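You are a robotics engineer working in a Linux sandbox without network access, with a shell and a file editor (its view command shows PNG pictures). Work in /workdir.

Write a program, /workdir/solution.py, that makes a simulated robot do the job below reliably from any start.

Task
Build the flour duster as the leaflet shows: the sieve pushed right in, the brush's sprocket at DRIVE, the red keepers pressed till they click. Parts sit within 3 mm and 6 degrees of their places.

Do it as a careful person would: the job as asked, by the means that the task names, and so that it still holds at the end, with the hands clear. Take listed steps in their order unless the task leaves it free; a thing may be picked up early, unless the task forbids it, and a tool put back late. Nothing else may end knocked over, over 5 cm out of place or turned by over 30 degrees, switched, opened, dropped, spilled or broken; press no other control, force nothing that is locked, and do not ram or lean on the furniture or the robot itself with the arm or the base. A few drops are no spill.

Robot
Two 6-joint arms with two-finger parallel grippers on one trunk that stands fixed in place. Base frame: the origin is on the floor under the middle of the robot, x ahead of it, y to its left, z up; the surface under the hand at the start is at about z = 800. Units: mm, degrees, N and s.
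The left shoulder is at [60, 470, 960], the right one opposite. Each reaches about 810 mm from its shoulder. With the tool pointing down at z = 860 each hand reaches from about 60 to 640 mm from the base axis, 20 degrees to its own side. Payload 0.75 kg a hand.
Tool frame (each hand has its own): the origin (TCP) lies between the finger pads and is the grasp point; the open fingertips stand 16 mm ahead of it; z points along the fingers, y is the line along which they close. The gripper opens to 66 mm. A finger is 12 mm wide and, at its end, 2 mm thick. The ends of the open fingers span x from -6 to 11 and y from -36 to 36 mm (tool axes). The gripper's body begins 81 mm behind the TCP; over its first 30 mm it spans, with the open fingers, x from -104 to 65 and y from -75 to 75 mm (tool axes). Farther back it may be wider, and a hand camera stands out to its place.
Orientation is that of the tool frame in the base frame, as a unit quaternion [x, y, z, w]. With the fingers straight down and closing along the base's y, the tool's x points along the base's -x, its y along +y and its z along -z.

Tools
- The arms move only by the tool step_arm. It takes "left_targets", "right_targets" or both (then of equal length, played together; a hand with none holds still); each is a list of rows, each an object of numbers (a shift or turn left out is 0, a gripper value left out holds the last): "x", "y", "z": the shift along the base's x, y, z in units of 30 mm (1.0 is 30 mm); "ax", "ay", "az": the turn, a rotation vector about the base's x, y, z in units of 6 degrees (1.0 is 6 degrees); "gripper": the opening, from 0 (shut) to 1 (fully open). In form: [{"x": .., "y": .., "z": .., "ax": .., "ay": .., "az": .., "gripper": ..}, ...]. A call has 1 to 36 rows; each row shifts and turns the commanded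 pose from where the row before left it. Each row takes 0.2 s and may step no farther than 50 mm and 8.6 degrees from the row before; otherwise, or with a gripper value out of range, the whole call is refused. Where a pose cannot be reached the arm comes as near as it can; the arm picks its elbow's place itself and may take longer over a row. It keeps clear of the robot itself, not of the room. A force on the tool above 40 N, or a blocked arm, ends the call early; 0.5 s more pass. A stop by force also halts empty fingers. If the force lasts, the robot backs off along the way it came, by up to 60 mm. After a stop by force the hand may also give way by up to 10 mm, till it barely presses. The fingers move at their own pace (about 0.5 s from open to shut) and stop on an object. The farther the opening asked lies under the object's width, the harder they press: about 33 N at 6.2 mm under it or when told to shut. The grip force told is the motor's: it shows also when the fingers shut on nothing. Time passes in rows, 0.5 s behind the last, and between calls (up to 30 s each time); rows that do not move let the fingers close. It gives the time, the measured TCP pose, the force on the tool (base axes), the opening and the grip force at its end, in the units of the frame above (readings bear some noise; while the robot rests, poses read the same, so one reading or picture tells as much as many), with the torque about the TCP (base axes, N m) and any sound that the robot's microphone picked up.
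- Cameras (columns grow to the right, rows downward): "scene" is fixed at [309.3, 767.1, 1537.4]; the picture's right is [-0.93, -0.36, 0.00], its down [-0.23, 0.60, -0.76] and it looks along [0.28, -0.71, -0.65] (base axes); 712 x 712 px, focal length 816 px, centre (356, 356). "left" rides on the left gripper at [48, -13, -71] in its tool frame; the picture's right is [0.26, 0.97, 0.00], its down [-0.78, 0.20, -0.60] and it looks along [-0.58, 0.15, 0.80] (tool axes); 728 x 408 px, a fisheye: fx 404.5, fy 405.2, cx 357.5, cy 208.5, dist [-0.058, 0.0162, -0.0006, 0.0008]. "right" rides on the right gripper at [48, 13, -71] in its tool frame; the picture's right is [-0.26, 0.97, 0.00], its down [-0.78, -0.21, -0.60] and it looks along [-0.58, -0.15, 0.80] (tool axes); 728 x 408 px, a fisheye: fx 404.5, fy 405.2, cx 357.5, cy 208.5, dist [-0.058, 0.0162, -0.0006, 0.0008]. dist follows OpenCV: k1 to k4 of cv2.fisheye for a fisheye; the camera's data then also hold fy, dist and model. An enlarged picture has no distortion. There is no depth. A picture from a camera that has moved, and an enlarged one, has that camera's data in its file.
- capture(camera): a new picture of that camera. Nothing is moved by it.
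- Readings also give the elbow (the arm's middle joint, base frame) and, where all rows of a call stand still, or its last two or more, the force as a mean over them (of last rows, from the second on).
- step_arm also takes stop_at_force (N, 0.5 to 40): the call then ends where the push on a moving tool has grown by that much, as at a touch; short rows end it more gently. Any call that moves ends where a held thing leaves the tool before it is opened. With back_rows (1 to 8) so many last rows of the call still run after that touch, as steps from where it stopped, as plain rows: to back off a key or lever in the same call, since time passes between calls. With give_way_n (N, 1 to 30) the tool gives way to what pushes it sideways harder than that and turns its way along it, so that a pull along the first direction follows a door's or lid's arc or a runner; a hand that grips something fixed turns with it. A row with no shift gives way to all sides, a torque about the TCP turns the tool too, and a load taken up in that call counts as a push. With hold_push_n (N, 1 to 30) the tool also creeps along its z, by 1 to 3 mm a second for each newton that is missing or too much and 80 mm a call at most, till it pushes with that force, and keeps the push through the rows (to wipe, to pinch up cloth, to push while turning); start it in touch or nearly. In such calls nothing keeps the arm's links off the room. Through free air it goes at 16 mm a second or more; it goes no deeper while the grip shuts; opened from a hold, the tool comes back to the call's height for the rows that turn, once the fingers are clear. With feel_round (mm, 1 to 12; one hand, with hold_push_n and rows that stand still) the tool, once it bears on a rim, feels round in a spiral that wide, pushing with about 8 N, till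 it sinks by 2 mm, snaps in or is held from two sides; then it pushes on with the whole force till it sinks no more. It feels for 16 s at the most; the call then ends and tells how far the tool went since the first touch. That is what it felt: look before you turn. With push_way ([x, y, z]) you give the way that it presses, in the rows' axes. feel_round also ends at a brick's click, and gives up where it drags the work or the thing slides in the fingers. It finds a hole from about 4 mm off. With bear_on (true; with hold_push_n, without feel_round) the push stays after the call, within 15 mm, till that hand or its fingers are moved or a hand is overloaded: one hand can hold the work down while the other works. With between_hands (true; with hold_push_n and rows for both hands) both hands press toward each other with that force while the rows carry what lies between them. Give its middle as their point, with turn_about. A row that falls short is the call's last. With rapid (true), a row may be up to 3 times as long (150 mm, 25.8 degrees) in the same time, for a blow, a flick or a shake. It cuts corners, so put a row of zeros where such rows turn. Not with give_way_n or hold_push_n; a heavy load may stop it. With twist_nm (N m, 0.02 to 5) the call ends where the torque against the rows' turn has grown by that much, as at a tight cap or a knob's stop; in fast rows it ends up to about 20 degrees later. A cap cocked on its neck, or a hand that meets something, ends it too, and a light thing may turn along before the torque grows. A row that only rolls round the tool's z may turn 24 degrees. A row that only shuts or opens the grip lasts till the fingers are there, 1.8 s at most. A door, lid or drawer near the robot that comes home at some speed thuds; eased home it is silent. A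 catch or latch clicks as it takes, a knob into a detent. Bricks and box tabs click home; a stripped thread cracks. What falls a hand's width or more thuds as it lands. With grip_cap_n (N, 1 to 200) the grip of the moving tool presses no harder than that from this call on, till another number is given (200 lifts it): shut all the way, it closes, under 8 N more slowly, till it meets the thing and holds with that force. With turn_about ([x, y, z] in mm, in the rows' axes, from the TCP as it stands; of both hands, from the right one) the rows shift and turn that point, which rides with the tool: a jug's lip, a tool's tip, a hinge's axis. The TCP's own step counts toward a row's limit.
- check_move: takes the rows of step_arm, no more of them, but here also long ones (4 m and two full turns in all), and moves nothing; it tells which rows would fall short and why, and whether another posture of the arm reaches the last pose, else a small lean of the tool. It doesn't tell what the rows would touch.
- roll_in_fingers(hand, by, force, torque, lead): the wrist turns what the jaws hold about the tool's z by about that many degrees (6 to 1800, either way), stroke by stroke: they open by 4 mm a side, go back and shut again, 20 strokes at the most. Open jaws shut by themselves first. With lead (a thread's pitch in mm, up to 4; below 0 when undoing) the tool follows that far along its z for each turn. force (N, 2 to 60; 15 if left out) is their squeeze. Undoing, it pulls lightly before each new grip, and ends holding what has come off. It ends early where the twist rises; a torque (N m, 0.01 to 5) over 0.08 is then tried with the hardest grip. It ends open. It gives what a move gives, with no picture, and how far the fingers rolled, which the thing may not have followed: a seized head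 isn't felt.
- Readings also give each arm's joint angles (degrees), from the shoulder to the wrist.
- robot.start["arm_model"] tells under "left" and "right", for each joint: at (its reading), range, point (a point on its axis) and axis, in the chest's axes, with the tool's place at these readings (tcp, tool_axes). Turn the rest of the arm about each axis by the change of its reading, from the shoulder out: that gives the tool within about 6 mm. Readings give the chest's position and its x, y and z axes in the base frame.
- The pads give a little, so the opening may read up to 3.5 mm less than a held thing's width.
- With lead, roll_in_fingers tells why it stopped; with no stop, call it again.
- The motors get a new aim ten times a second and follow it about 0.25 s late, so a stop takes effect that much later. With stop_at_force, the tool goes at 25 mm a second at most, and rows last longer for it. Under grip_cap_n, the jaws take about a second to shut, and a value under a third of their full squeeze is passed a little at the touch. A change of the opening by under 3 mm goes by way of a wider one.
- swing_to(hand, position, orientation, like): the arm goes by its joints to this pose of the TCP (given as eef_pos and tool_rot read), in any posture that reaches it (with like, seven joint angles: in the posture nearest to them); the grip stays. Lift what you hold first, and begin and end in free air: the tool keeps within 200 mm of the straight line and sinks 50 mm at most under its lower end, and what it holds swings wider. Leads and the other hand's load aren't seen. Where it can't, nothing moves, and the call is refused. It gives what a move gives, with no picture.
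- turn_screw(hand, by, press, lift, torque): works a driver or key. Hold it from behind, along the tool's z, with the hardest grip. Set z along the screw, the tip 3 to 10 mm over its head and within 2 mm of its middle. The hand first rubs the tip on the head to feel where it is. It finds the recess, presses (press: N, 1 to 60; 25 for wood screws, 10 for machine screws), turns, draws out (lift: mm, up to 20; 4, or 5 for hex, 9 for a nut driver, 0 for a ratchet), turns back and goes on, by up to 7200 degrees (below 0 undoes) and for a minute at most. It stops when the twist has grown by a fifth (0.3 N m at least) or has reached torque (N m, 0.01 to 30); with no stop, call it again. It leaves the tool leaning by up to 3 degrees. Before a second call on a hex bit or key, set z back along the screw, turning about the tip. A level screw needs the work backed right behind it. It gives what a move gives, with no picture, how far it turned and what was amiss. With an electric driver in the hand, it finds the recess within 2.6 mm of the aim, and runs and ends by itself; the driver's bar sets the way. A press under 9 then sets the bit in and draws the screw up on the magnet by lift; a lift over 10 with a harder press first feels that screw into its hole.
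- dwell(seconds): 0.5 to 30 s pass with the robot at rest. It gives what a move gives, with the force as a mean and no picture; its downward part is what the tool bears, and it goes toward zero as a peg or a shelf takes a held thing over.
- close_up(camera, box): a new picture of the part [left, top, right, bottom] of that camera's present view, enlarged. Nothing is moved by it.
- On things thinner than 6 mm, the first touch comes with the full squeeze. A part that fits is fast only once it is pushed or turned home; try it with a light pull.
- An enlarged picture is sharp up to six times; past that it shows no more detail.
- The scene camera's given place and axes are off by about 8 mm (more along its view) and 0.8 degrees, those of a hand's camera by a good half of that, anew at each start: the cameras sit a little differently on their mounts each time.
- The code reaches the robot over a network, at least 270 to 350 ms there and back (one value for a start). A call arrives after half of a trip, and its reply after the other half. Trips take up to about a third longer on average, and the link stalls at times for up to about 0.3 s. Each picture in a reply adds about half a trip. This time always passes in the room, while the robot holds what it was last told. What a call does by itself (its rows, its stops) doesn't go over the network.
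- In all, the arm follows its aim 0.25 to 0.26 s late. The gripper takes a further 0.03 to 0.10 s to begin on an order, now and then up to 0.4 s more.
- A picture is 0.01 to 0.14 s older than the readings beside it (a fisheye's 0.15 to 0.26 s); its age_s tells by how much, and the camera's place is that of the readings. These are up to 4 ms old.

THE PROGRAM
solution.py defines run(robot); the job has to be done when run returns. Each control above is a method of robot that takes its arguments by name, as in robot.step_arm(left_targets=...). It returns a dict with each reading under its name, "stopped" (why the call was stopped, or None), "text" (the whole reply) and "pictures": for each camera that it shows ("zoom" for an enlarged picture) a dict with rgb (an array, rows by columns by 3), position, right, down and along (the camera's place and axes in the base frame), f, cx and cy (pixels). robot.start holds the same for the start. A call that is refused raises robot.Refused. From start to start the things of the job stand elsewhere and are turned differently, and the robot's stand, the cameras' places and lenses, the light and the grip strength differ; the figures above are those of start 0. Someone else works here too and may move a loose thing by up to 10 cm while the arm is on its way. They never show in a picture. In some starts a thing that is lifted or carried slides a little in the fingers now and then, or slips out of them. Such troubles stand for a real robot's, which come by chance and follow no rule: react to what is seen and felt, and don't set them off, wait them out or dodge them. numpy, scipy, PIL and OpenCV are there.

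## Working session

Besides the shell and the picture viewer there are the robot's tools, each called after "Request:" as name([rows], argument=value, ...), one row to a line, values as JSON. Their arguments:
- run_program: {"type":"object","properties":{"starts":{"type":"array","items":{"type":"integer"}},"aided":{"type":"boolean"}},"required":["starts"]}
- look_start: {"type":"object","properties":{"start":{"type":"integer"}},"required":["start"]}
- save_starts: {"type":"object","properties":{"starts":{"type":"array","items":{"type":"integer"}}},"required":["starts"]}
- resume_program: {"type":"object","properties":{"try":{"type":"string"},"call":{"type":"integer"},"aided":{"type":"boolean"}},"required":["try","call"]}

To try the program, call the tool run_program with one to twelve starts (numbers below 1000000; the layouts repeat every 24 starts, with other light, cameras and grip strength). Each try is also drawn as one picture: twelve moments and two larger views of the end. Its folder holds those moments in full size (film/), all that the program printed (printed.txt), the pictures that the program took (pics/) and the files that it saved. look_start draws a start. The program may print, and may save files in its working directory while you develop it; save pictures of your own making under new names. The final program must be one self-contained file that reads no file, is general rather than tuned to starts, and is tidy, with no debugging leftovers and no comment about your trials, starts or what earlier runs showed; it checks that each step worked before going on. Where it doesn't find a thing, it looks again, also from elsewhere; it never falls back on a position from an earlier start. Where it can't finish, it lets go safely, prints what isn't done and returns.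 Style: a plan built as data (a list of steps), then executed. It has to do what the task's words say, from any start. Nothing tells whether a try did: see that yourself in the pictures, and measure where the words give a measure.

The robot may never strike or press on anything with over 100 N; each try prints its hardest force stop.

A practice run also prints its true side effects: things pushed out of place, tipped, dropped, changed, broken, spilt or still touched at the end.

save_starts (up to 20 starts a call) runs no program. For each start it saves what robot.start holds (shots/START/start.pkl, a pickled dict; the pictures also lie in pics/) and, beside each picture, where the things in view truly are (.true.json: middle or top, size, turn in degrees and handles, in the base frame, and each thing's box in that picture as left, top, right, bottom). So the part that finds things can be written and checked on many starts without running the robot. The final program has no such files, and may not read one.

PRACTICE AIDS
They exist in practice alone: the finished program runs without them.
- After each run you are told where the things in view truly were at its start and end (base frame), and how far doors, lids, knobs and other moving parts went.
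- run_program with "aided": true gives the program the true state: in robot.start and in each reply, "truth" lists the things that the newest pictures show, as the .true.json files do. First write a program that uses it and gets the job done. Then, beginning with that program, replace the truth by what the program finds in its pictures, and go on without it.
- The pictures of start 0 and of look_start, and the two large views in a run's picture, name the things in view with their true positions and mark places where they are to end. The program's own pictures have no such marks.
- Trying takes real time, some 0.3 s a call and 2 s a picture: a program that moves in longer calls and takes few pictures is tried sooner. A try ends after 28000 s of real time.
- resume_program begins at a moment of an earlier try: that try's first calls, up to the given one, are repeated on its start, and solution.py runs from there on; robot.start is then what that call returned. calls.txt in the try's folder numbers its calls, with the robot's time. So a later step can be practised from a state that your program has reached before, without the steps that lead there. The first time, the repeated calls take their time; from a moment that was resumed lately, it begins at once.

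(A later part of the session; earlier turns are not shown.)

View /workdir/v/a.png

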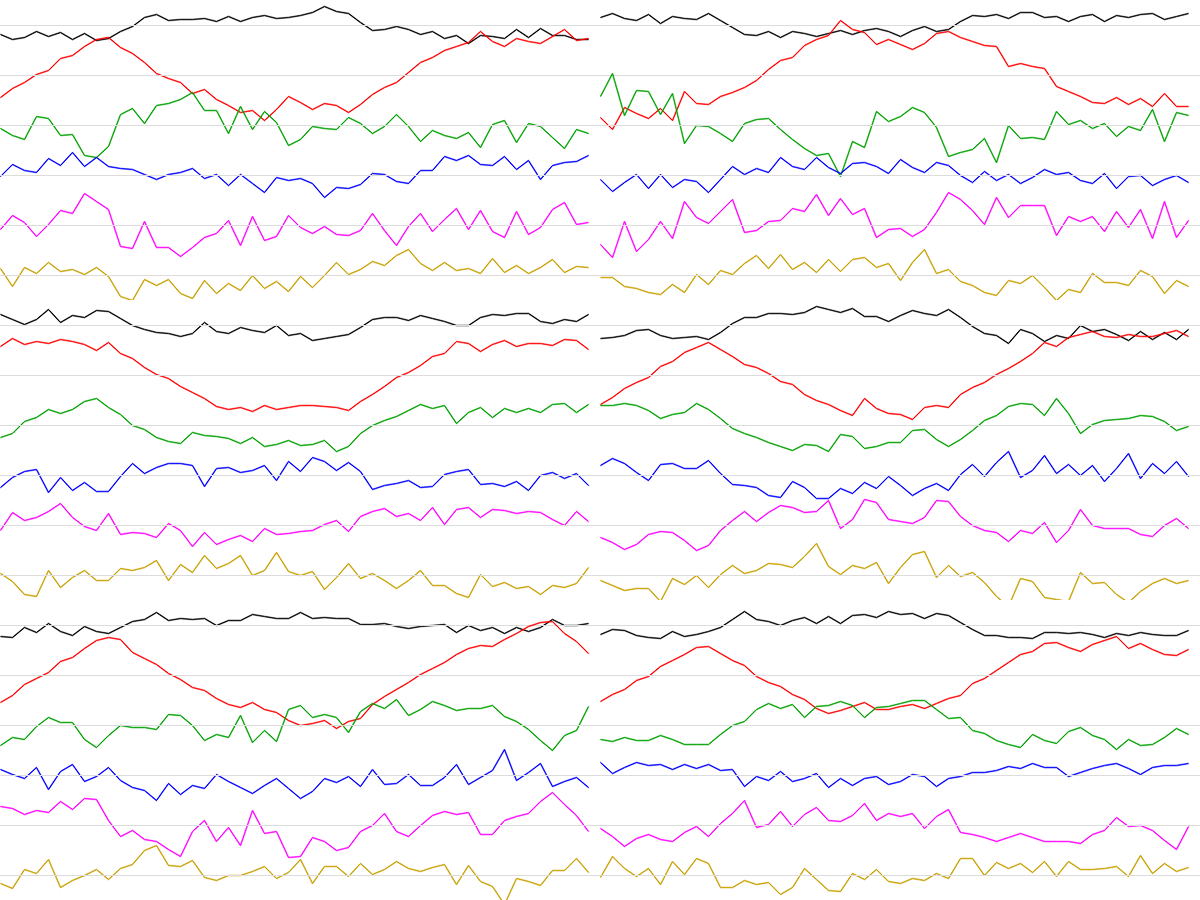

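```bash
cd /workdir; wc -l src/*.py dev/hooks.py; cat src/a_geometry.py src/b_models.py
```

```text
  200 src/a_geometry.py
  114 src/b_models.py
  302 src/c_vision.py
  182 src/d_arm.py
  288 src/e_world.py
  327 src/f_skills.py
   45 src/g_main.py
  113 dev/hooks.py
 1571 total
import collections
import itertools

import cv2
import numpy as np
from scipy.optimize import least_squares
from scipy.spatial import ConvexHull
from scipy.spatial.transform import Rotation

# ---------------------------------------------------------------- geometry

X, Y, Z = np.eye(3)
TABLE = 800.0


def rot(vector):
    return cv2.Rodrigues(np.radians(np.asarray(vector, float)))[0]


def rotvec(matrix):
    return Rotation.from_matrix(matrix[:3, :3]).as_rotvec(degrees=True)


def pose(rotation=None, place=(0, 0, 0)):
    T = np.eye(4)
    if rotation is not None:
        T[:3, :3] = rotation
    T[:3, 3] = place
    return T


def shift(x=0.0, y=0.0, z=0.0):
    return pose(None, (x, y, z))


def turn(axis, angle):
    return pose(rot(axis * angle))


def flat(x, y, z, yaw):
    return pose(rot(Z * yaw), (x, y, z))


def inverse(T):
    return pose(T[:3, :3].T, -T[:3, :3].T @ T[:3, 3])


def apply(T, points):
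    return np.asarray(points, float) @ T[:3, :3].T + T[:3, 3]


def nudge(T, step):
    """T moved by a shift and a rotation vector given in its own axes."""
    return T @ pose(rot(step[3:]), step[:3])


def gap(A, B):
    """Distance (mm) and angle (degrees) between two poses."""
    return norm(A[:3, 3] - B[:3, 3]), norm(rotvec(A[:3, :3].T @ B[:3, :3]))


def blend(A, B, t):
    return pose(A[:3, :3] @ rot(t * rotvec(A[:3, :3].T @ B[:3, :3])), (1 - t) * A[:3, 3] + t * B[:3, 3])


def norm(vector):
    return float(np.linalg.norm(vector))


def unit(vectors):
    vectors = np.asarray(vectors, float)
    return vectors / (np.linalg.norm(vectors, axis=-1, keepdims=True) + 1e-12)


def angle_between(a, b):
    return float(np.degrees(np.arccos(np.clip(unit(a) @ unit(b), -1, 1))))


def heading(vector):
    return float(np.degrees(np.arctan2(vector[1], vector[0])))


def first(entry):
    return entry[0]


def wrap(angle):
    return (angle + 180) % 360 - 180


# ---------------------------------------------------------------- solids


def box(x0, x1, y0, y1, z0, z1):
    return np.array(list(itertools.product((x0, x1), (y0, y1), (z0, z1))), float)


def bevelled(bevel, *limits):
    corners = box(*limits)
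    inward = np.sign(corners.mean(0) - corners) * bevel
    return np.vstack([corners + inward * (1 - axis) for axis in np.eye(3)])


def prism(axis, start, end, outline):
    """A convex outline in the other two axes, drawn out along one axis."""
    return np.array([np.insert(np.array(p, float), axis, at) for at in (start, end) for p in outline])


def rod(x0, x1, radius, sides=20):
    angles = np.arange(sides) * 2 * np.pi / sides
    return prism(0, x0, x1, radius * np.stack([np.cos(angles), np.sin(angles)], 1))


def mirrored(pieces, *axes):
    for axis in axes:
        pieces = pieces + [p * (1 - 2 * axis) for p in pieces]
    return pieces


class Solid:
    """A union of convex pieces, with points sampled along its edges."""

    def __init__(self, pieces, colours=None, step=2.0):
        self.pieces = pieces
        self.colours = colours if isinstance(colours, list) else [colours] * len(pieces)
        self.corners = np.vstack(pieces)
        self.low, self.high = self.corners.min(0), self.corners.max(0)
        self.middle = (self.low + self.high) / 2
        self.radius = np.linalg.norm(self.corners - self.middle, axis=1).max()
        faces, samples, first = [], [], 0
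        for index, piece in enumerate(pieces):
            planes = ConvexHull(piece).equations
            planes = planes[np.unique(planes.round(4) + 0.0, axis=0, return_index=True)[1]]
            faces.append(planes)
            on = np.abs(piece @ planes[:, :3].T + planes[:, 3]) < 1e-4
            for i, j in itertools.combinations(range(len(piece)), 2):
                shared = np.flatnonzero(on[i] & on[j])
                if len(shared) > 1:
                    count = norm(piece[i] - piece[j]) / step
                    count = int(min(count, 8 + count / 2) + (0.618 * (i + j)) % 1)
                    samples += [(first + i, first + j, index, (k + 0.5) / count, *planes[shared[:2], :3].ravel())
                                for k in range(count)]
            first += len(piece)
        most = max(map(len, faces))
        self.planes = np.array([np.vstack([f] + [f[:1]] * (most - len(f))) for f in faces])
        samples = np.array(samples)
        a, b = self.corners[samples[:, 0].astype(int)], self.corners[samples[:, 1].astype(int)]
        points, along = a + (b - a) * samples[:, 3:4], unit(b - a)
        side = unit(np.cross(along, (0.31, 0.53, 0.79)))
        filled = np.mean([self.depth(points + 0.1 * (side * np.cos(w) + np.cross(along, side) * np.sin(w))) > -1e-6
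                          for w in np.arange(36) * np.pi / 18], 0)
        self.sharp = (samples[:, 4:7] * samples[:, 7:10]).sum(1) < 0.9
        self.samples, self.points, self.along = samples, points, along
        self.only(lambda _: np.where(self.sharp, np.abs(filled - 0.5) > 0.04, True) & (filled < 0.9))
        self.skin = np.vstack([self.corners, self.points[::max(1, int(2.5 / step))]])

    def only(self, test):
        """Keeps the edge points that pass the test."""
        keep = test(self.points)
        self.samples, self.points, self.along, self.sharp = (
            values[keep] for values in (self.samples, self.points, self.along, self.sharp))
        self.normals = self.samples[:, 4:].reshape(-1, 2, 3)
        self.owner = self.samples[:, 2].astype(int)
        return self

    def depth(self, points):
        """How deep points lie in the solid; below zero outside."""
        return -(np.tensordot(points, self.planes[..., :3], (1, 2)) + self.planes[..., 3]).max(2).min(1)

    def hides(self, points, eye, grown=-0.05):
        start = np.tensordot(points, self.planes[..., :3], (1, 2)) + self.planes[..., 3] - grown
        rate = self.planes[..., :3] @ eye + self.planes[..., 3] - grown - start
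        at = -start / np.where(np.abs(rate) < 1e-9, 1e-9, rate)
        enter, leave = np.where(rate < 0, at, 0).max(2), np.where(rate >= 0, at, 1).min(2)
        return (np.maximum(enter, 0) < np.minimum(leave, 1)).any(1)

    def edges_seen(self, eye, most):
        facing = np.einsum('nfj,nj->nf', self.normals, eye - self.points) > 0
        seen = np.flatnonzero(np.where(self.sharp, facing.any(1), facing[:, 0] != facing[:, 1]))
        seen = seen[np.linspace(0, len(seen) - 1, min(most, len(seen))).astype(int)]
        return seen[~self.hides(self.points[seen], eye)]


def clearance(these, those, enough=20.0):
    """The least gap between two lists of (solid, pose), as far as it is under enough."""
    least = enough
    for one, other in itertools.product(these, those):
        if norm(apply(one[1], one[0].middle) - apply(other[1], other[0].middle)) < one[0].radius + other[0].radius + least:
            for (solid, T), (skin, S) in ((one, other), (other, one)):
                points = apply(inverse(T) @ S, skin.skin)
                points = points[((points > solid.low - least) & (points < solid.high + least)).all(1)]
                if len(points):
                    least = min(least, -solid.depth(points).max())
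                if least < 0:
                    return least
    return least


def corners_of(solids):
    return np.vstack([apply(T, solid.corners) for solid, T in solids])
from a_geometry import *
# ---------------------------------------------------------------- the hand and the parts

Grip = collections.namedtuple('Grip', 'pose width opening cost')
PAD = np.array([2.2, 0, 11])
WIDE = 66.0

WEDGE = np.vstack([box(-2.83, 7.2, 0, 1.53, 16, 16), box(-20.1, 16.06, 4.99, 22.94, -30, -30)])[::2]
KNUCKLE = np.vstack([WEDGE[4:], box(-31, 25, 6, 26, -76, -53)])
FINGERS = [Solid([WEDGE * (1, side, 1), KNUCKLE * (1, side, 1)], step=3) for side in (1, -1)]
PALM = Solid([box(-104, 65, -75, 75, -200, -81), box(-35, 35, -75, 75, -81, -76), box(32, 60, -32, 32, -81, -68)], step=12)
FINGER_EDGES = Solid(mirrored([WEDGE + (0, WIDE / 2, 0)], Y), step=1).only(lambda points: points[:, 2] > -24)
BOARD = Solid([box(-131, 131, -131, 131, 0, 8)], step=8)


def hand_at(T, opening):
    return [(FINGERS[0], T @ shift(y=opening / 2)), (FINGERS[1], T @ shift(y=-opening / 2)), (PALM, T)]


def grips(places, closing, width, tilts, cost=0.0, down=-Z, spare=16):
    """Tool poses in a part's frame: the pads at a place, tilted about the line along which they close."""
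    found = []
    for place, y, tilt in itertools.product(places, (closing, -closing), tilts):
        z = rot(closing * tilt) @ down
        R = np.array([np.cross(y, z), y, z]).T
        found.append(Grip(pose(R, place - R @ PAD), width, min(width + spare, WIDE), cost))
    return found


def turns(rests, step, upto=360):
    return [rot(Z * yaw) @ R for R in rests for yaw in np.arange(0, upto, step)]


class Part:
    """A kind of part: its shape and look, how it can lie and how it can be gripped."""

    def __init__(self, pieces, colours, area, rotations, grips, step=2.0, twins=(), lookalikes=(), rests=(), round_=False):
        self.solid = Solid(pieces, colours, step)
        self.colour = next((c for c in self.solid.colours if c), None)
        self.coloured = [p for p, c in zip(pieces, self.solid.colours) if c == self.colour]
        self.area, self.rotations, self.grips, self.round = area, rotations, grips, round_
        self.twins = [np.eye(4), *twins]
        self.lookalikes = [pose(R, self.solid.middle - R @ self.solid.middle) for R in lookalikes]
        self.rests = [np.eye(3), *rests]

    def tidy(self, T):
        """The same pose without the roll that a round part does not show."""
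        if not self.round:
            return T
        side = unit(np.cross(Z, T[:3, 0]))
        return pose(np.array([T[:3, 0], side, np.cross(T[:3, 0], side)]).T, T[:3, 3])


def slider(top):
    """The flanges and core that bearings and keepers share, chamfered at the foot."""
    flange = prism(1, -16, 16, [(7.6, 0), (5.7, 0), (4.4, 1.3), (4.4, top), (7.6, top)])
    core = prism(0, -4.4, 4.4, [(side * y, z) for side in (1, -1) for y, z in ((10.3, 0), (11.6, 1.3), (11.6, top))])
    return mirrored([flange], X) + [core]


UPRIGHT, HALF_TURN = np.eye(3), turn(Z, 180)
LYING = [rot(Y * 90), rot(X * 90)]
ANY_WAY = (turns([UPRIGHT, rot(X * 180)] + [rot(axis * 20) for axis in (X, -X, Y, -Y)], 15, 180) + turns(LYING, 15))
ALL_ROUND = np.arange(-180, 180, 7.5)
ASLANT = [tilt for tilt in ALL_ROUND if 29 < abs(tilt) % 180 < 151]
FROM_ABOVE = np.arange(-52.5, 53, 7.5)

TROUGH = Part(
    mirrored([box(90, 98, 12, 31, 42.3, 88)], X, Y)
    + mirrored([box(88, 120, -60, 60, 5, 10), box(90, 98, -31, 31, 10, 42.3), box(85, 90, -28, 28, 23, 27),
                box(85, 90, -28, 28, 33.2, 36.6), prism(2, 24.7, 36.2, [(90, -31), (98, -31), (98, -52), (94, -52)])], X)
    + [box(-90, 90, 28, 31, 22.7, 88), box(-90, 90, -31, -28, 37, 88),
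       prism(0, -90, 90, [(-28, 23), (-28, 27), (-42, 27), (-52, 24.6), (-52, 23)])],
    None, 0, turns([UPRIGHT], 6),
    grips([(x, 0, 79) for x in (-40, 0, 40)], Y, 62, FROM_ABOVE)
    + grips([(x, y, 79) for x in (-35, 0, 35) for y in (-29.5, 29.5)], Y, 3, FROM_ABOVE, 2, spare=20)
    + grips([(x, y, 79) for x in (-66, 66) for y in (-29.5, 29.5)], Y, 3, FROM_ABOVE, 3, spare=20)
    + grips([(x, y, 79) for x in (-94, 94) for y in (-20, 20)], X, 8, FROM_ABOVE, 4),
    lookalikes=[rot(Z * 180)])

SIEVE = Part(
    [prism(2, 0.5, 3.6, [(side * x, y) for side in (1, -1) for x, y in ((89, -8), (89, 47.5), (86, 51.3))]),
     box(-85.8, 85.8, -11, -8, 0.5, 12), box(-16, 16, -52, -11, 0.5, 14)],
    [None, None, 'blue'], 1600, turns([UPRIGHT], 7.5),
    grips([(0, y, 9) for y in (-38, -28)], X, 32, FROM_ABOVE)
    + grips([(x, -9.5, 12) for x in (-72, -45, 45, 72)], Y, 3, FROM_ABOVE, 8, spare=14))

BEARING = Part(
    slider(10) + mirrored([box(4.4, 7.6, 6.46, 16, 10, 18.2)], X, Y)
    + mirrored([prism(0, -4.4, 4.4, [(4.33, 10), (11.6, 10), (11.6, 18.2), (6.33, 18.2), (4.33, 15.5)])], Y),
    'white', 550, ANY_WAY,
    grips([(0, 0, 7.5)], X, 15.2, ALL_ROUND) + grips([(0, 0, 9.3)], X, 15.2, ALL_ROUND, 1)
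    + grips([(0, 0, 9.3)], Y, 32, ASLANT, 2),
    1.0, [HALF_TURN], [rot(X * 180), rot(Y * 180)], LYING)

KEEPER = Part(
    slider(27), 'red', 900, ANY_WAY,
    grips([(0, 0, 22.5)], X, 15.2, FROM_ABOVE) + grips([(0, 0, 13.5)], X, 15.2, ALL_ROUND, 1)
    + grips([(0, 0, 13.5)], Y, 32, ASLANT, 2),
    1.0, [HALF_TURN], [rot(X * 180), rot(X * 90), rot(X * -90)], LYING)

BRUSH = Part(
    [rod(-70, 70, 20.6), rod(-84.1, 84.1, 7), rod(-106.8, 116.2, 4), rod(107.5, 111, 17)],
    ['tan', None, None, None], 5700, turns([UPRIGHT], 7.5),
    [grip for roll in (0, -20, 20, -40, 40)
     for grip in grips([(0, 0, 0)], rot(X * roll) @ Y, 41.2, FROM_ABOVE, abs(roll) / 10, rot(X * roll) @ -Z, 20)],
    lookalikes=[rot(Z * 180)], round_=True)

LID = Part(
    [box(-99, 99, -32, 32, 8, 11), box(-88, 88, -26, 26, 0, 8), bevelled(1.5, -27, 27, -6.8, 6.8, 10, 32)],
    'blue', 10000, turns([UPRIGHT], 7.5, 180),
    grips([(0, 0, 22)], Y, 13.6, FROM_ABOVE, spare=20) + grips([(x, 0, 22) for x in (-16, 16)], Y, 13.6, FROM_ABOVE, 2)
    + grips([(0, 0, 22)], X, 54, FROM_ABOVE, 2),
    twins=[HALF_TURN])
```

```bash
cd /workdir; cat src/c_vision.py
```

```text
from b_models import *
# ---------------------------------------------------------------- pictures and model fitting


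def ramp(value, low, high):
    return np.clip((value - low) / (high - low), 0, 1)


class Picture:
    """A picture with its lens, its camera's pose and what stands in front of it."""

    def __init__(self, data, camera):
        self.rgb, self.camera = np.asarray(data['rgb']), camera
        self.focal = np.array([data['f'], data.get('fy', data['f'])], float)
        self.centre = np.array([data['cx'], data['cy']], float)
        self.fisheye = data['dist'] if data.get('model') == 'fisheye' else None
        self.size = np.array(self.rgb.shape[1::-1])
        self.tone = cv2.GaussianBlur(np.sqrt(self.rgb.astype(np.float32) + 10) * 16, (0, 0), 0.8)
        self.covered = np.zeros(self.rgb.shape[:2], np.uint8)
        self.masks, self.hiders = {}, []

    def bent(self, angle):
        return angle * np.polyval([*self.fisheye[::-1], 1], angle * angle)

    def pixels(self, points):
        """Where points given in the camera's axes appear."""
        if self.fisheye is None:
            scale = 1 / np.maximum(points[..., 2:], 1e-3)
        else:
            aside = np.linalg.norm(points[..., :2], axis=-1, keepdims=True) + 1e-9
            scale = self.bent(np.arctan2(aside, points[..., 2:])) / aside
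        return self.centre + self.focal * points[..., :2] * scale

    def project(self, points):
        return self.pixels(apply(inverse(self.camera), points))

    def rays(self, pixels):
        """The directions of pixels in the base frame."""
        flat_on = (np.asarray(pixels, float) - self.centre) / self.focal
        if self.fisheye is not None:
            aside = np.linalg.norm(flat_on, axis=-1, keepdims=True) + 1e-9
            angles = np.linspace(0, 1.5, 150)
            flat_on = flat_on / aside * np.tan(np.interp(aside, self.bent(angles), angles))
        return unit(np.concatenate([flat_on, np.ones_like(flat_on[..., :1])], -1)) @ self.camera[:3, :3].T

    def on_plane(self, pixels, height):
        rays, eye = self.rays(pixels), self.camera[:3, 3]
        return eye + rays * (height - eye[2]) / np.minimum(rays[..., 2:], -1e-3)

    def shows(self, pixels, border=3):
        inside = ((pixels > border) & (pixels < self.size - border)).all(-1)
        at = np.clip(pixels, 0, self.size - 1).astype(int)
        return inside & (self.covered[at[..., 1], at[..., 0]] == 0)

    def scale(self, place):
        """Pixels to the millimetre at a place."""
        return self.focal[0] / max(apply(inverse(self.camera), place)[2] if self.fisheye is None
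                                   else norm(place - self.camera[:3, 3]), 20)

    def paint(self, canvas, pieces, T, shrink=1.0, origin=0):
        seen = inverse(self.camera) @ T
        for piece in pieces:
            points = apply(seen, piece)
            if points[:, 2].min() > 1:
                outline = np.clip((self.pixels(points) * shrink - origin - 0.5) * 8, -1e5, 1e5).astype(np.int32)
                cv2.fillConvexPoly(canvas, cv2.convexHull(outline), 1, shift=3)
        return canvas

    def cover(self, pieces, T, border=4):
        """Marks the part of the picture that these pieces hide."""
        area = self.paint(np.zeros_like(self.covered), pieces, T)
        self.covered |= cv2.dilate(area, np.ones((2 * border + 1,) * 2, np.uint8))

    def mask(self, colour):
        """How much each pixel looks like the colour, from 0 to 1."""
        if colour not in self.masks:
            r, g, b = cv2.split(cv2.GaussianBlur(self.rgb.astype(np.float32), (0, 0), 0.8) + 12)
            low, high = np.minimum(np.minimum(r, g), b), np.maximum(np.maximum(r, g), b)
            self.masks[colour] = {
                'red': lambda: ramp(r / np.maximum(g, b), 1.3, 1.7) * ramp(r, 60, 85),
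                'blue': lambda: ramp(b / r, 1.35, 1.7) * ramp(b / g, 1.15, 1.35) * ramp(b, 45, 70),
                'tan': lambda: ramp(r / b, 1.15, 1.3) * ramp(r / g, 0.88, 0.96) * ramp(g / b, 1.05, 1.15) * ramp(r, 60, 90),
                'green': lambda: ramp(g / r, 1.25, 1.5) * ramp(g / b, 1.03, 1.15) * ramp(b / r, 0.85, 1.0) * ramp(g, 45, 65),
                'white': lambda: ramp(low / high, 0.62, 0.78) * ramp(low, 75, 125),
            }[colour]().astype(np.float32)
        return self.masks[colour]


def sample(image, pixels):
    at = (pixels - 0.5).astype(np.float32)
    return cv2.remap(image, at[..., 0], at[..., 1], cv2.INTER_LINEAR, borderMode=cv2.BORDER_REPLICATE)


def outline(solid, picture, T, most):
    """The solid's edge points that the picture shows: their numbers, pixels and normals."""
    eye, seen = picture.camera[:3, 3], inverse(picture.camera) @ T
    index = solid.edges_seen(apply(inverse(T), eye), 2 * most)
    points = apply(seen, solid.points[index])
    index = index[(points[:, 2] > 10) & picture.shows(picture.pixels(points))]
    index = index[np.linspace(0, len(index) - 1, min(most, len(index))).astype(int)]
    for other, place in picture.hiders:
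        index = index[~other.hides(apply(inverse(place) @ T, solid.points[index]), apply(inverse(place), eye), 0.3)]
    pixels = picture.pixels(apply(seen, solid.points[index]))
    along = unit(picture.pixels(apply(seen, solid.points[index] + 0.1 * solid.along[index])) - pixels)
    return index, pixels, along[:, ::-1] * (-1, 1)


def edges_near(solid, picture, index, pixels, normals, reach, keep=5):
    """For each edge point, the offsets and strengths of the picture's edges along its normal."""
    steps = np.arange(-int(reach) - 2, int(reach) + 3)
    line = pixels[:, None] + normals[:, None] * steps[:, None]
    along = normals[:, None, ::-1] * (-1, 1)
    tones = np.array([sample(picture.tone, line + aside * along) for aside in (-3, -1, 1, 3)])
    slopes = (tones[:, :, 2:] - tones[:, :, :-2]) / 3.5
    mean = slopes.mean(0)
    slope = np.sqrt(np.einsum('nsc,nsc->ns', mean, mean))
    uneven = np.sqrt(np.einsum('ansc,ansc->ns', slopes - mean, slopes - mean) / 4)
    before, here, after = slope[:, :-2], slope[:, 1:-1], slope[:, 2:]
    strength = np.where((here > before) & (here >= after), np.maximum(here - uneven[:, 1:-1] - 0.4, 0), 0)
    strength = strength / (strength + np.float32(3)) * picture.shows(line[:, 2:-2], 0)
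    for colour in set(solid.colours) - {None}:
        rows = np.array([c == colour for c in solid.colours])[solid.owner[index]]
        if rows.any():
            like = sample(picture.mask(colour), line[rows])
            strength[rows] *= 0.1 + 0.9 * np.maximum(like[:, :-4], like[:, 4:])
    offset = steps[2:-2] + 0.5 * (before - after) / np.minimum(before - 2 * here + after, -1e-6)
    best = np.argsort(-strength, 1)[:, :keep]
    return np.take_along_axis(np.clip(offset, -reach - 1, reach + 1), best, 1), np.take_along_axis(strength, best, 1)


def fit(solid, picture, T, doubt, tries=24, seed=0):
    """Lays the solid's edges on the picture's. T is right within doubt: mm across and along
    the view, degrees of tilt and of heading. Gives the pose and how well the edges match."""
    doubt = np.array(doubt, float)[[0, 0, 1, 2, 2, 3]]
    ray = unit(apply(T, solid.middle) - picture.camera[:3, 3])
    across = unit(np.cross(ray, picture.camera[:3, 1]))
    axes = np.array([across, np.cross(ray, across), ray])

    def moved_by(step):
        middle = apply(T, solid.middle)
        return pose(rot(step[3:]), middle + step[:3] @ axes) @ pose(None, -middle) @ T

    chance, moved, score = np.random.default_rng(seed), np.zeros(6), 0.0
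    for share in (1, 0.5, 0.2, 0, 0) if tries > 1 else (0, 0):
        index, pixels, normals = outline(solid, picture, T, 300 if share else 600)
        if len(index) < 15:
            return T, 0.0
        J = np.stack([((picture.project(apply(moved_by(e * 0.01), solid.points[index])) - pixels) * normals).sum(1)
                      for e in np.eye(6)], 1) * 100
        fine = max(0.7, 0.22 * picture.scale(apply(T, solid.middle)))
        spread = share * np.sqrt(np.mean((J * doubt) ** 2) * 6)
        offset, strength = edges_near(solid, picture, index, pixels, normals, min(2 * spread + 4 * fine, 70))
        steps = chance.normal(size=(tries if share else 1, 6)) * doubt * share * 0.8
        steps[0] = 0
        for width in np.geomspace(max(spread / 3, 1.5 * fine), max(spread / 12, fine), 9 if share else 4):
            miss = (offset - (steps @ J.T)[..., None]).astype(np.float32) / np.float32(width)
            match = strength * np.exp(-0.5 * np.minimum(miss * miss, 60))
            belief = match / (match.sum(2, keepdims=True) + 0.15) * (40 / len(index) / width ** 2)
            normal = (J.T * belief.sum(2)[:, None]) @ J + np.diag(doubt ** -2.0)
            pull = (belief * offset).sum(2) @ J - moved / doubt ** 2
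            steps = np.linalg.solve(normal, pull[..., None])[..., 0]
        scores = match.max(2).mean(1)
        best = np.argmax(scores - 0.003 * (((steps + moved) / doubt) ** 2).sum(1))
        T, moved, score = moved_by(steps[best]), moved + steps[best], scores[best]
    return T, float(score)


def best_fit(solid, picture, T, doubt, rounds=4):
    """Fits again from the best pose so far till the match grows no better."""
    T, score = fit(solid, picture, T, doubt)
    for seed in range(1, rounds):
        other, match = fit(solid, picture, T, doubt, 36, seed)
        settled = match < score + 0.01
        if match > score:
            T, score = other, match
        if settled:
            break
    return T, score


def search(part, picture, place, span, rotations):
    """Slides the part, in each of these rotations, over the picture within span of a place.
    Gives (score, pose) for each rotation, best first."""
    solid, eye = part.solid, picture.camera[:3, 3]
    shrink = min(1.0, 30 / solid.radius / picture.scale(place))
    slide = int(span * picture.scale(place) * shrink) + 1
    half = 48 + slide
    origin = picture.project(place) * shrink - half

    def window(image, border):
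        blurred = cv2.GaussianBlur(image, (0, 0), 0.45 / shrink)
        return cv2.warpAffine(blurred, np.c_[np.eye(2) * shrink, shrink / 2 - 0.5 - origin], (2 * half,) * 2,
                              borderMode=border)

    free = window((picture.covered == 0).astype(np.float32), cv2.BORDER_CONSTANT)
    tone = window(picture.tone, cv2.BORDER_REPLICATE)
    dx, dy = cv2.Sobel(tone, -1, 1, 0) / 8, cv2.Sobel(tone, -1, 0, 1) / 8
    slopes = np.array([np.linalg.norm(dx * np.cos(a) + dy * np.sin(a), axis=2) for a in np.arange(8) * np.pi / 8])
    maps = [cv2.GaussianBlur(np.maximum(s - 0.8 * t, 0) / (s + 8) * free, (0, 0), 0.8)
            for s, t in zip(slopes, np.roll(slopes, 4, 0))]
    maps = np.lib.stride_tricks.sliding_window_view(np.array(maps, np.float32), (2 * slide + 1,) * 2, (1, 2))
    if part.colour:
        colour = (window(picture.mask(part.colour), cv2.BORDER_REPLICATE) - 0.5) * free
    found = []
    for R in rotations:
        T = pose(R, place - R @ solid.middle)
        index = solid.edges_seen(apply(inverse(T), eye), 150)
        points = apply(T, solid.points[index])
        pixels = picture.project(points)
        along = picture.project(points + solid.along[index] @ R.T) - pixels
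        way = np.round(np.arctan2(along[:, 1], along[:, 0]) / np.pi * 8 + 4).astype(int) % 8
        at = np.clip(pixels * shrink - origin - slide, 0, 95).astype(int)
        scores = maps[way, at[:, 1], at[:, 0]].mean(0)
        if part.colour:
            area = picture.paint(np.zeros((96, 96), np.uint8), part.coloured, T, shrink, origin + slide)
            ring = cv2.dilate(area, np.ones((7, 7), np.uint8)) - area
            kernel = (area / max(area.sum(), 1) - ring / max(ring.sum(), 1)).astype(np.float32)
            scores = scores + 0.6 * cv2.matchTemplate(colour, kernel, cv2.TM_CCORR)
        row, column = np.unravel_index(scores.argmax(), scores.shape)
        middle = picture.on_plane(picture.project(place) + (np.array([column, row]) - slide) / shrink, place[2])
        found.append((float(scores.max()), pose(R, middle - R @ solid.middle)))
    return sorted(found, key=lambda f: -f[0])


def colour_match(part, picture, T):
    """The part's colour within its outline less that just outside, from -1 to 1."""
    shrink = min(1.0, 60 / part.solid.radius / picture.scale(T[:3, 3]))
    size = tuple((picture.size * shrink).astype(int))
    area = picture.paint(np.zeros(size[::-1], np.uint8), part.coloured, T, shrink)
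    ring = cv2.dilate(area, np.ones((9, 9), np.uint8)) - area
    free = cv2.resize(picture.covered, size, interpolation=cv2.INTER_NEAREST) == 0
    colour = cv2.resize(picture.mask(part.colour), size, interpolation=cv2.INTER_AREA)
    inside, outside = colour[(area > 0) & free], colour[(ring > 0) & free]
    return float(inside.mean() - outside.mean()) if len(inside) > 0.2 * area.sum() and len(outside) else 0.0


def rating(part, picture, T, edges):
    """How well the picture bears out a pose; a part that is really there gets about 1.5 to 2."""
    if part.colour is None:
        return edges / 0.29
    return edges / 0.6 + colour_match(part, picture, T) / 0.95


def track(part, picture, T, doubt, rounds=3):
    """The rating and pose of a part that is known to be near T."""
    T, edges = best_fit(part.solid, picture, T, doubt, rounds)
    return rating(part, picture, T, edges), T


def recognise(part, picture, place, span):
    """The rating and pose of a part that lies within span of a place, whichever way round."""
    small = part.solid.radius < 50
    rough, fine = ((1.5, 8, 7, 7), (1, 4, 4, 4)) if small else ((4, 14, 4, 4), (2, 6, 2, 2))
    guesses = search(part, picture, place, span, part.rotations)[:6 if small else 3]
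    best = max((track(part, picture, T, rough, 1) for _, T in guesses), key=first)
    best = track(part, picture, best[1], fine)
    rivals = [track(part, picture, best[1] @ other, fine, 2) for other in part.lookalikes]
    return max([best] + rivals, key=lambda found: found[0] + 0.06 * found[1][2, 2])


def blobs(part, picture):
    """Places on the table where the picture shows about as much of the part's colour as the part has."""
    mask = picture.mask(part.colour) * (picture.covered == 0)
    if part.colour == 'white':
        grey = cv2.GaussianBlur(picture.rgb.min(2), (0, 0), 0.8)
        mask = mask * (cv2.morphologyEx(grey, cv2.MORPH_TOPHAT, np.ones((41, 41), np.uint8)) > 45)
    mask = cv2.morphologyEx((mask > 0.4).astype(np.uint8), cv2.MORPH_CLOSE, np.ones((3, 3), np.uint8))
    _, _, stats, middles = cv2.connectedComponentsWithStats(mask)
    found = []
    for area, middle in zip(stats[1:, cv2.CC_STAT_AREA], middles[1:]):
        place = picture.on_plane(middle + 0.5, TABLE + 20)
        odd = abs(np.log(area / picture.scale(place) ** 2 / part.area))
        if odd < 1.3 and 200 < place[0] < 830 and abs(place[1]) < 620:
            found.append((odd, place))
    return [place for _, place in sorted(found, key=first)]


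def boards_in(picture):
    """The poses of the green boards."""
    mask = cv2.morphologyEx((picture.mask('green') > 0.5).astype(np.uint8), cv2.MORPH_OPEN, np.ones((3, 3), np.uint8))
    points = picture.on_plane(np.argwhere(mask)[:, ::-1] + 0.5, TABLE + 5)[:, :2]
    points = points[(points[:, 0] > 350) & (points[:, 0] < 900) & (np.abs(points[:, 1]) < 600)]
    found = []
    while len(points) > 2000:
        best = (0,)
        for yaw in np.arange(0, 90, 1.5):
            R = rot(Z * yaw)[:2, :2]
            turned = points @ R
            origin = turned.min(0) - 140
            cells = ((turned - origin) / 3).astype(int)
            counts = np.zeros(cells.max(0) + 48, np.float32)
            np.add.at(counts, tuple(cells.T), 1)
            inside = sum(cv2.boxFilter(counts, -1, (side, side), normalize=False) for side in (83, 87, 91))
            at = np.unravel_index(inside.argmax(), inside.shape)
            best = max(best, (inside[at], yaw, *(R @ (origin + 3 * np.array(at) + 1.5))))
        T = flat(best[2], best[3], TABLE, best[1])
        taken = np.abs((points - T[:2, 3]) @ T[:2, :2]).max(1) < 150
        if taken.sum() / picture.scale(T[:3, 3]) ** 2 < 10000:
            break
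        found.append(T)
        points = points[~taken]
    return found
```

```bash
cd /workdir; cat src/d_arm.py
```

```text
from c_vision import *
# ---------------------------------------------------------------- cameras and arms

UPPER, FORE, WRIST = np.array([59.55, 0, 300]), 300.0, 199.7
LOWEST, HIGHEST = np.array([-150, -95, 33, -110, 14, -168]), np.array([150, 66, 160, 110, 121, 168])
PLAY = np.array([0.13, 0.7, 0.3, 0.13, 0.17, 0.13])
HAND_CORNERS = np.vstack([FINGERS[0].corners + (0, 8, 0), FINGERS[1].corners - (0, 8, 0), PALM.corners])


class Setback(Exception):
    """Something went otherwise than planned."""


def aimed(azimuth, tilt, roll=0.0):
    """The rotation of a tool that points down, tilted towards an azimuth."""
    return rot(Z * azimuth) @ rot(Y * (180 - tilt)) @ rot(Z * roll)


def camera_pose(data):
    axes = np.array([data['right'], data['down'], data['along']]).T
    return pose(Rotation.from_matrix(axes).as_matrix(), data['position'])


class Camera:
    """A camera on its carrier. fix is how far it sits from where it is said to be."""

    def __init__(self, robot, name):
        self.robot, self.name, self.fix = robot, name, np.eye(4)
        data = robot.start['pictures'][name]
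        self.lens = Picture(data, inverse(self.reading) @ camera_pose(data))

    @property
    def eye(self):
        return apply(self.carrier @ self.fix, self.lens.camera[:3, 3])

    def develop(self, data):
        return Picture(data, self.carrier @ self.fix @ inverse(self.reading) @ camera_pose(data))

    def whole(self):
        return self.develop(self.robot.capture(camera=self.name)['pictures'][self.name])

    def zoom(self, points):
        """A picture that shows these points as large as it can."""
        size = self.lens.size
        pixels = np.clip(self.lens.project(apply(inverse(self.carrier @ self.fix), points)), 0, size)
        half = np.minimum(max(np.ptp(pixels, axis=0).max() / 2, 60), size / 2)
        if half[0] > 260:
            return self.whole()
        middle = np.clip((pixels.min(0) + pixels.max(0)) / 2, half, size - half)
        frame = [int(v) for v in (*(middle - half), *(middle + half))]
        return self.develop(self.robot.close_up(camera=self.name, box=frame)['pictures']['zoom'])


class SceneCamera(Camera):
    def __init__(self, robot):
        self.carrier = self.reading = camera_pose(robot.start['pictures']['scene'])
        self.joints = None
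        super().__init__(robot, 'scene')


class Arm(Camera):
    """An arm with its hand and camera. offsets is how far its joints stand from their readings,
    play how far their aims lead them, which friction asks for."""

    def __init__(self, robot, name, sign):
        self.name, self.sign = name, sign
        self.shoulder = np.array(robot.start['chest position']) + (60, 470 * sign, 0)
        self.offsets, self.play = np.zeros(6), np.zeros(6)
        self.load, self.hold, self.home = None, None, pose(aimed(0, 0), (170, 200 * sign, 1050))
        self.read(robot.start)
        super().__init__(robot, name)

    def read(self, reply):
        self.reading = pose(Rotation.from_quat(reply[self.name + '_tool_rot']).as_matrix(), reply[self.name + '_eef_pos'])
        self.joints = self.backward(self.reading)
        self.width = reply[self.name + '_width']
        self.reply = reply

    @property
    def tcp(self):
        return self.forward(self.joints + self.offsets)

    carrier = tcp

    def solids(self, T=None, opening=None):
        """The hand and what it holds, with the tool at T."""
        T = self.tcp if T is None else T
        load = [(self.load.part.solid, T @ self.hold)] if self.load else []
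        return hand_at(T, self.width if opening is None else opening) + load

    def forward(self, q):
        upper = rot(Z * q[0]) @ rot(Y * q[1])
        fore = upper @ rot(Y * q[2])
        R = fore @ rot(Z * q[3]) @ rot(Y * q[4]) @ rot(Z * q[5])
        return pose(R, self.shoulder + upper @ UPPER + fore[:, 2] * FORE + R[:, 2] * WRIST)

    def backward(self, T):
        """The joint angles for poses; one that is out of reach is drawn in till the elbow is a little bent."""
        x, y, z = T[..., :3, 0], T[..., :3, 1], T[..., :3, 2]
        wrist = T[..., :3, 3] - z * WRIST - self.shoulder
        upper, crook, height = norm(UPPER), np.arctan2(UPPER[0], UPPER[2]), wrist[..., 2]
        farthest = upper ** 2 + FORE ** 2 + 2 * upper * FORE * np.cos(np.radians(15))
        out = np.minimum(np.hypot(wrist[..., 0], wrist[..., 1]), np.sqrt(np.maximum(farthest - height ** 2, 1)))
        bend = np.arccos(np.clip((out ** 2 + height ** 2 - upper ** 2 - FORE ** 2) / (2 * upper * FORE), -1, 1))
        swing = np.arctan2(wrist[..., 1], wrist[..., 0])
        pitch = np.arctan2(out, height) - np.arctan2(FORE * np.sin(bend), upper + FORE * np.cos(bend)) + bend
        c, s, cp, sp = np.cos(swing), np.sin(swing), np.cos(pitch), np.sin(pitch)

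        def in_forearm(v):
            ahead = v[..., 0] * c + v[..., 1] * s
            return ahead * cp - v[..., 2] * sp, v[..., 1] * c - v[..., 0] * s, ahead * sp + v[..., 2] * cp

        zx, zy, zz = in_forearm(z)
        return np.degrees(np.stack([swing, pitch - bend - crook, bend + crook, np.arctan2(zy, zx), np.arccos(np.clip(zz, -1, 1)),
                                    np.arctan2(in_forearm(y)[2], -in_forearm(x)[2])], -1))

    def strain(self, T):
        """How awkward tool poses are; infinite beyond a joint's range or with the hand in the table."""
        q = self.backward(T) - self.offsets
        tilt = np.degrees(np.arccos(np.clip(-T[..., 2, 2], -1, 1)))
        cost = ((np.maximum(75 - q[..., 2], 0) / 22) ** 2 + (np.maximum(q[..., 2] - 135, 0) / 15) ** 2 + (q[..., 3] / 60) ** 2
                + (np.maximum(np.abs(q[..., 4] - 68) - 38, 0) / 10) ** 2 + (q[..., 5] / 130) ** 2 + (tilt / 45) ** 2)
        above = (T[..., 2, :3] @ HAND_CORNERS.T).min(-1) + T[..., 2, 3] > TABLE + 0.5
        return np.where(((q > LOWEST) & (q < HIGHEST)).all(-1) & above, cost, np.inf)

    def send(self, rows):
        """Plays rows and gives what the robot heard and told meanwhile."""
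        for start in range(0, len(rows), 36):
            self.read(self.robot.step_arm(**{self.name + '_targets': rows[start:start + 36]}))
            if self.reply['stopped']:
                self.play = np.zeros(6)
                raise Setback('the %s arm was stopped: %s' % (self.name, self.reply['stopped']))

    def follow(self, path, opening=None, pressing=False):
        """Goes through tool poses, a row each, with the aim led ahead of each joint by its play."""
        joints, play, rows = self.joints, self.play, []
        aim = self.forward(joints + play)
        for target in self.backward(np.array(path)) - self.offsets:
            play = np.clip(play + 8 * (target - joints), -PLAY, PLAY)
            joints, last, aim = target, aim, self.forward(target + play)
            step = np.r_[(aim[:3, 3] - last[:3, 3]) / 30, rotvec(aim @ inverse(last)) / 6]
            count = int(max(norm(step[:3]) / 1.6, norm(step[3:]) / 1.4)) + 1
            rows += [dict(zip(('x', 'y', 'z', 'ax', 'ay', 'az'), map(float, step / count))) for _ in range(count)]
        if opening is not None and abs(opening - self.width) > 3:
            rows[0]['gripper'] = opening / WIDE
        self.send(rows + [{'x': 0.0}])
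        self.play = play + joints - self.joints
        if not pressing:
            self.play = np.clip(self.play, -PLAY, PLAY)

    def go(self, *poses, pace=12.0, **options):
        """Goes straight from pose to pose, pace millimetres a row."""
        self.follow(straight([self.tcp, *poses], pace), **options)

    def settle(self, T, across=0.5, along=1.2, tries=6):
        """Brings the fingertips to T; the wrist, which sticks least, takes out the last of the miss."""
        for _ in range(tries):
            miss = shift(z=-16) @ inverse(self.tcp) @ T @ shift(z=16)
            (x, y, z), angles = miss[:3, 3], rotvec(miss)
            if np.hypot(x, y) < across and abs(z) < along and norm(angles[:2]) < 1.2 and abs(angles[2]) < 0.6:
                return
            if np.hypot(x, y) < 2.2 and abs(z) < along and norm(angles[:2]) < 0.7:
                swing = rot((*np.degrees(np.array([-y, x]) / (WRIST + 16)), angles[2]))
                self.follow([self.tcp @ shift(z=-WRIST) @ pose(swing) @ shift(z=WRIST)])
            else:
                self.go(T)

    def relax(self):
        """Takes back what the aim leads by after a push."""
        self.follow([self.tcp])

    def jaws(self, opening):
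        self.send([{'gripper': min(opening / WIDE, 1.0)}])


def straight(poses, pace):
    path = []
    for A, B in zip(poses, poses[1:]):
        distance, angle = gap(A, B)
        count = int(max(distance, 5 * angle) / pace) + 1
        path += [blend(A, B, (k + 1) / count) for k in range(count)]
    return path
```

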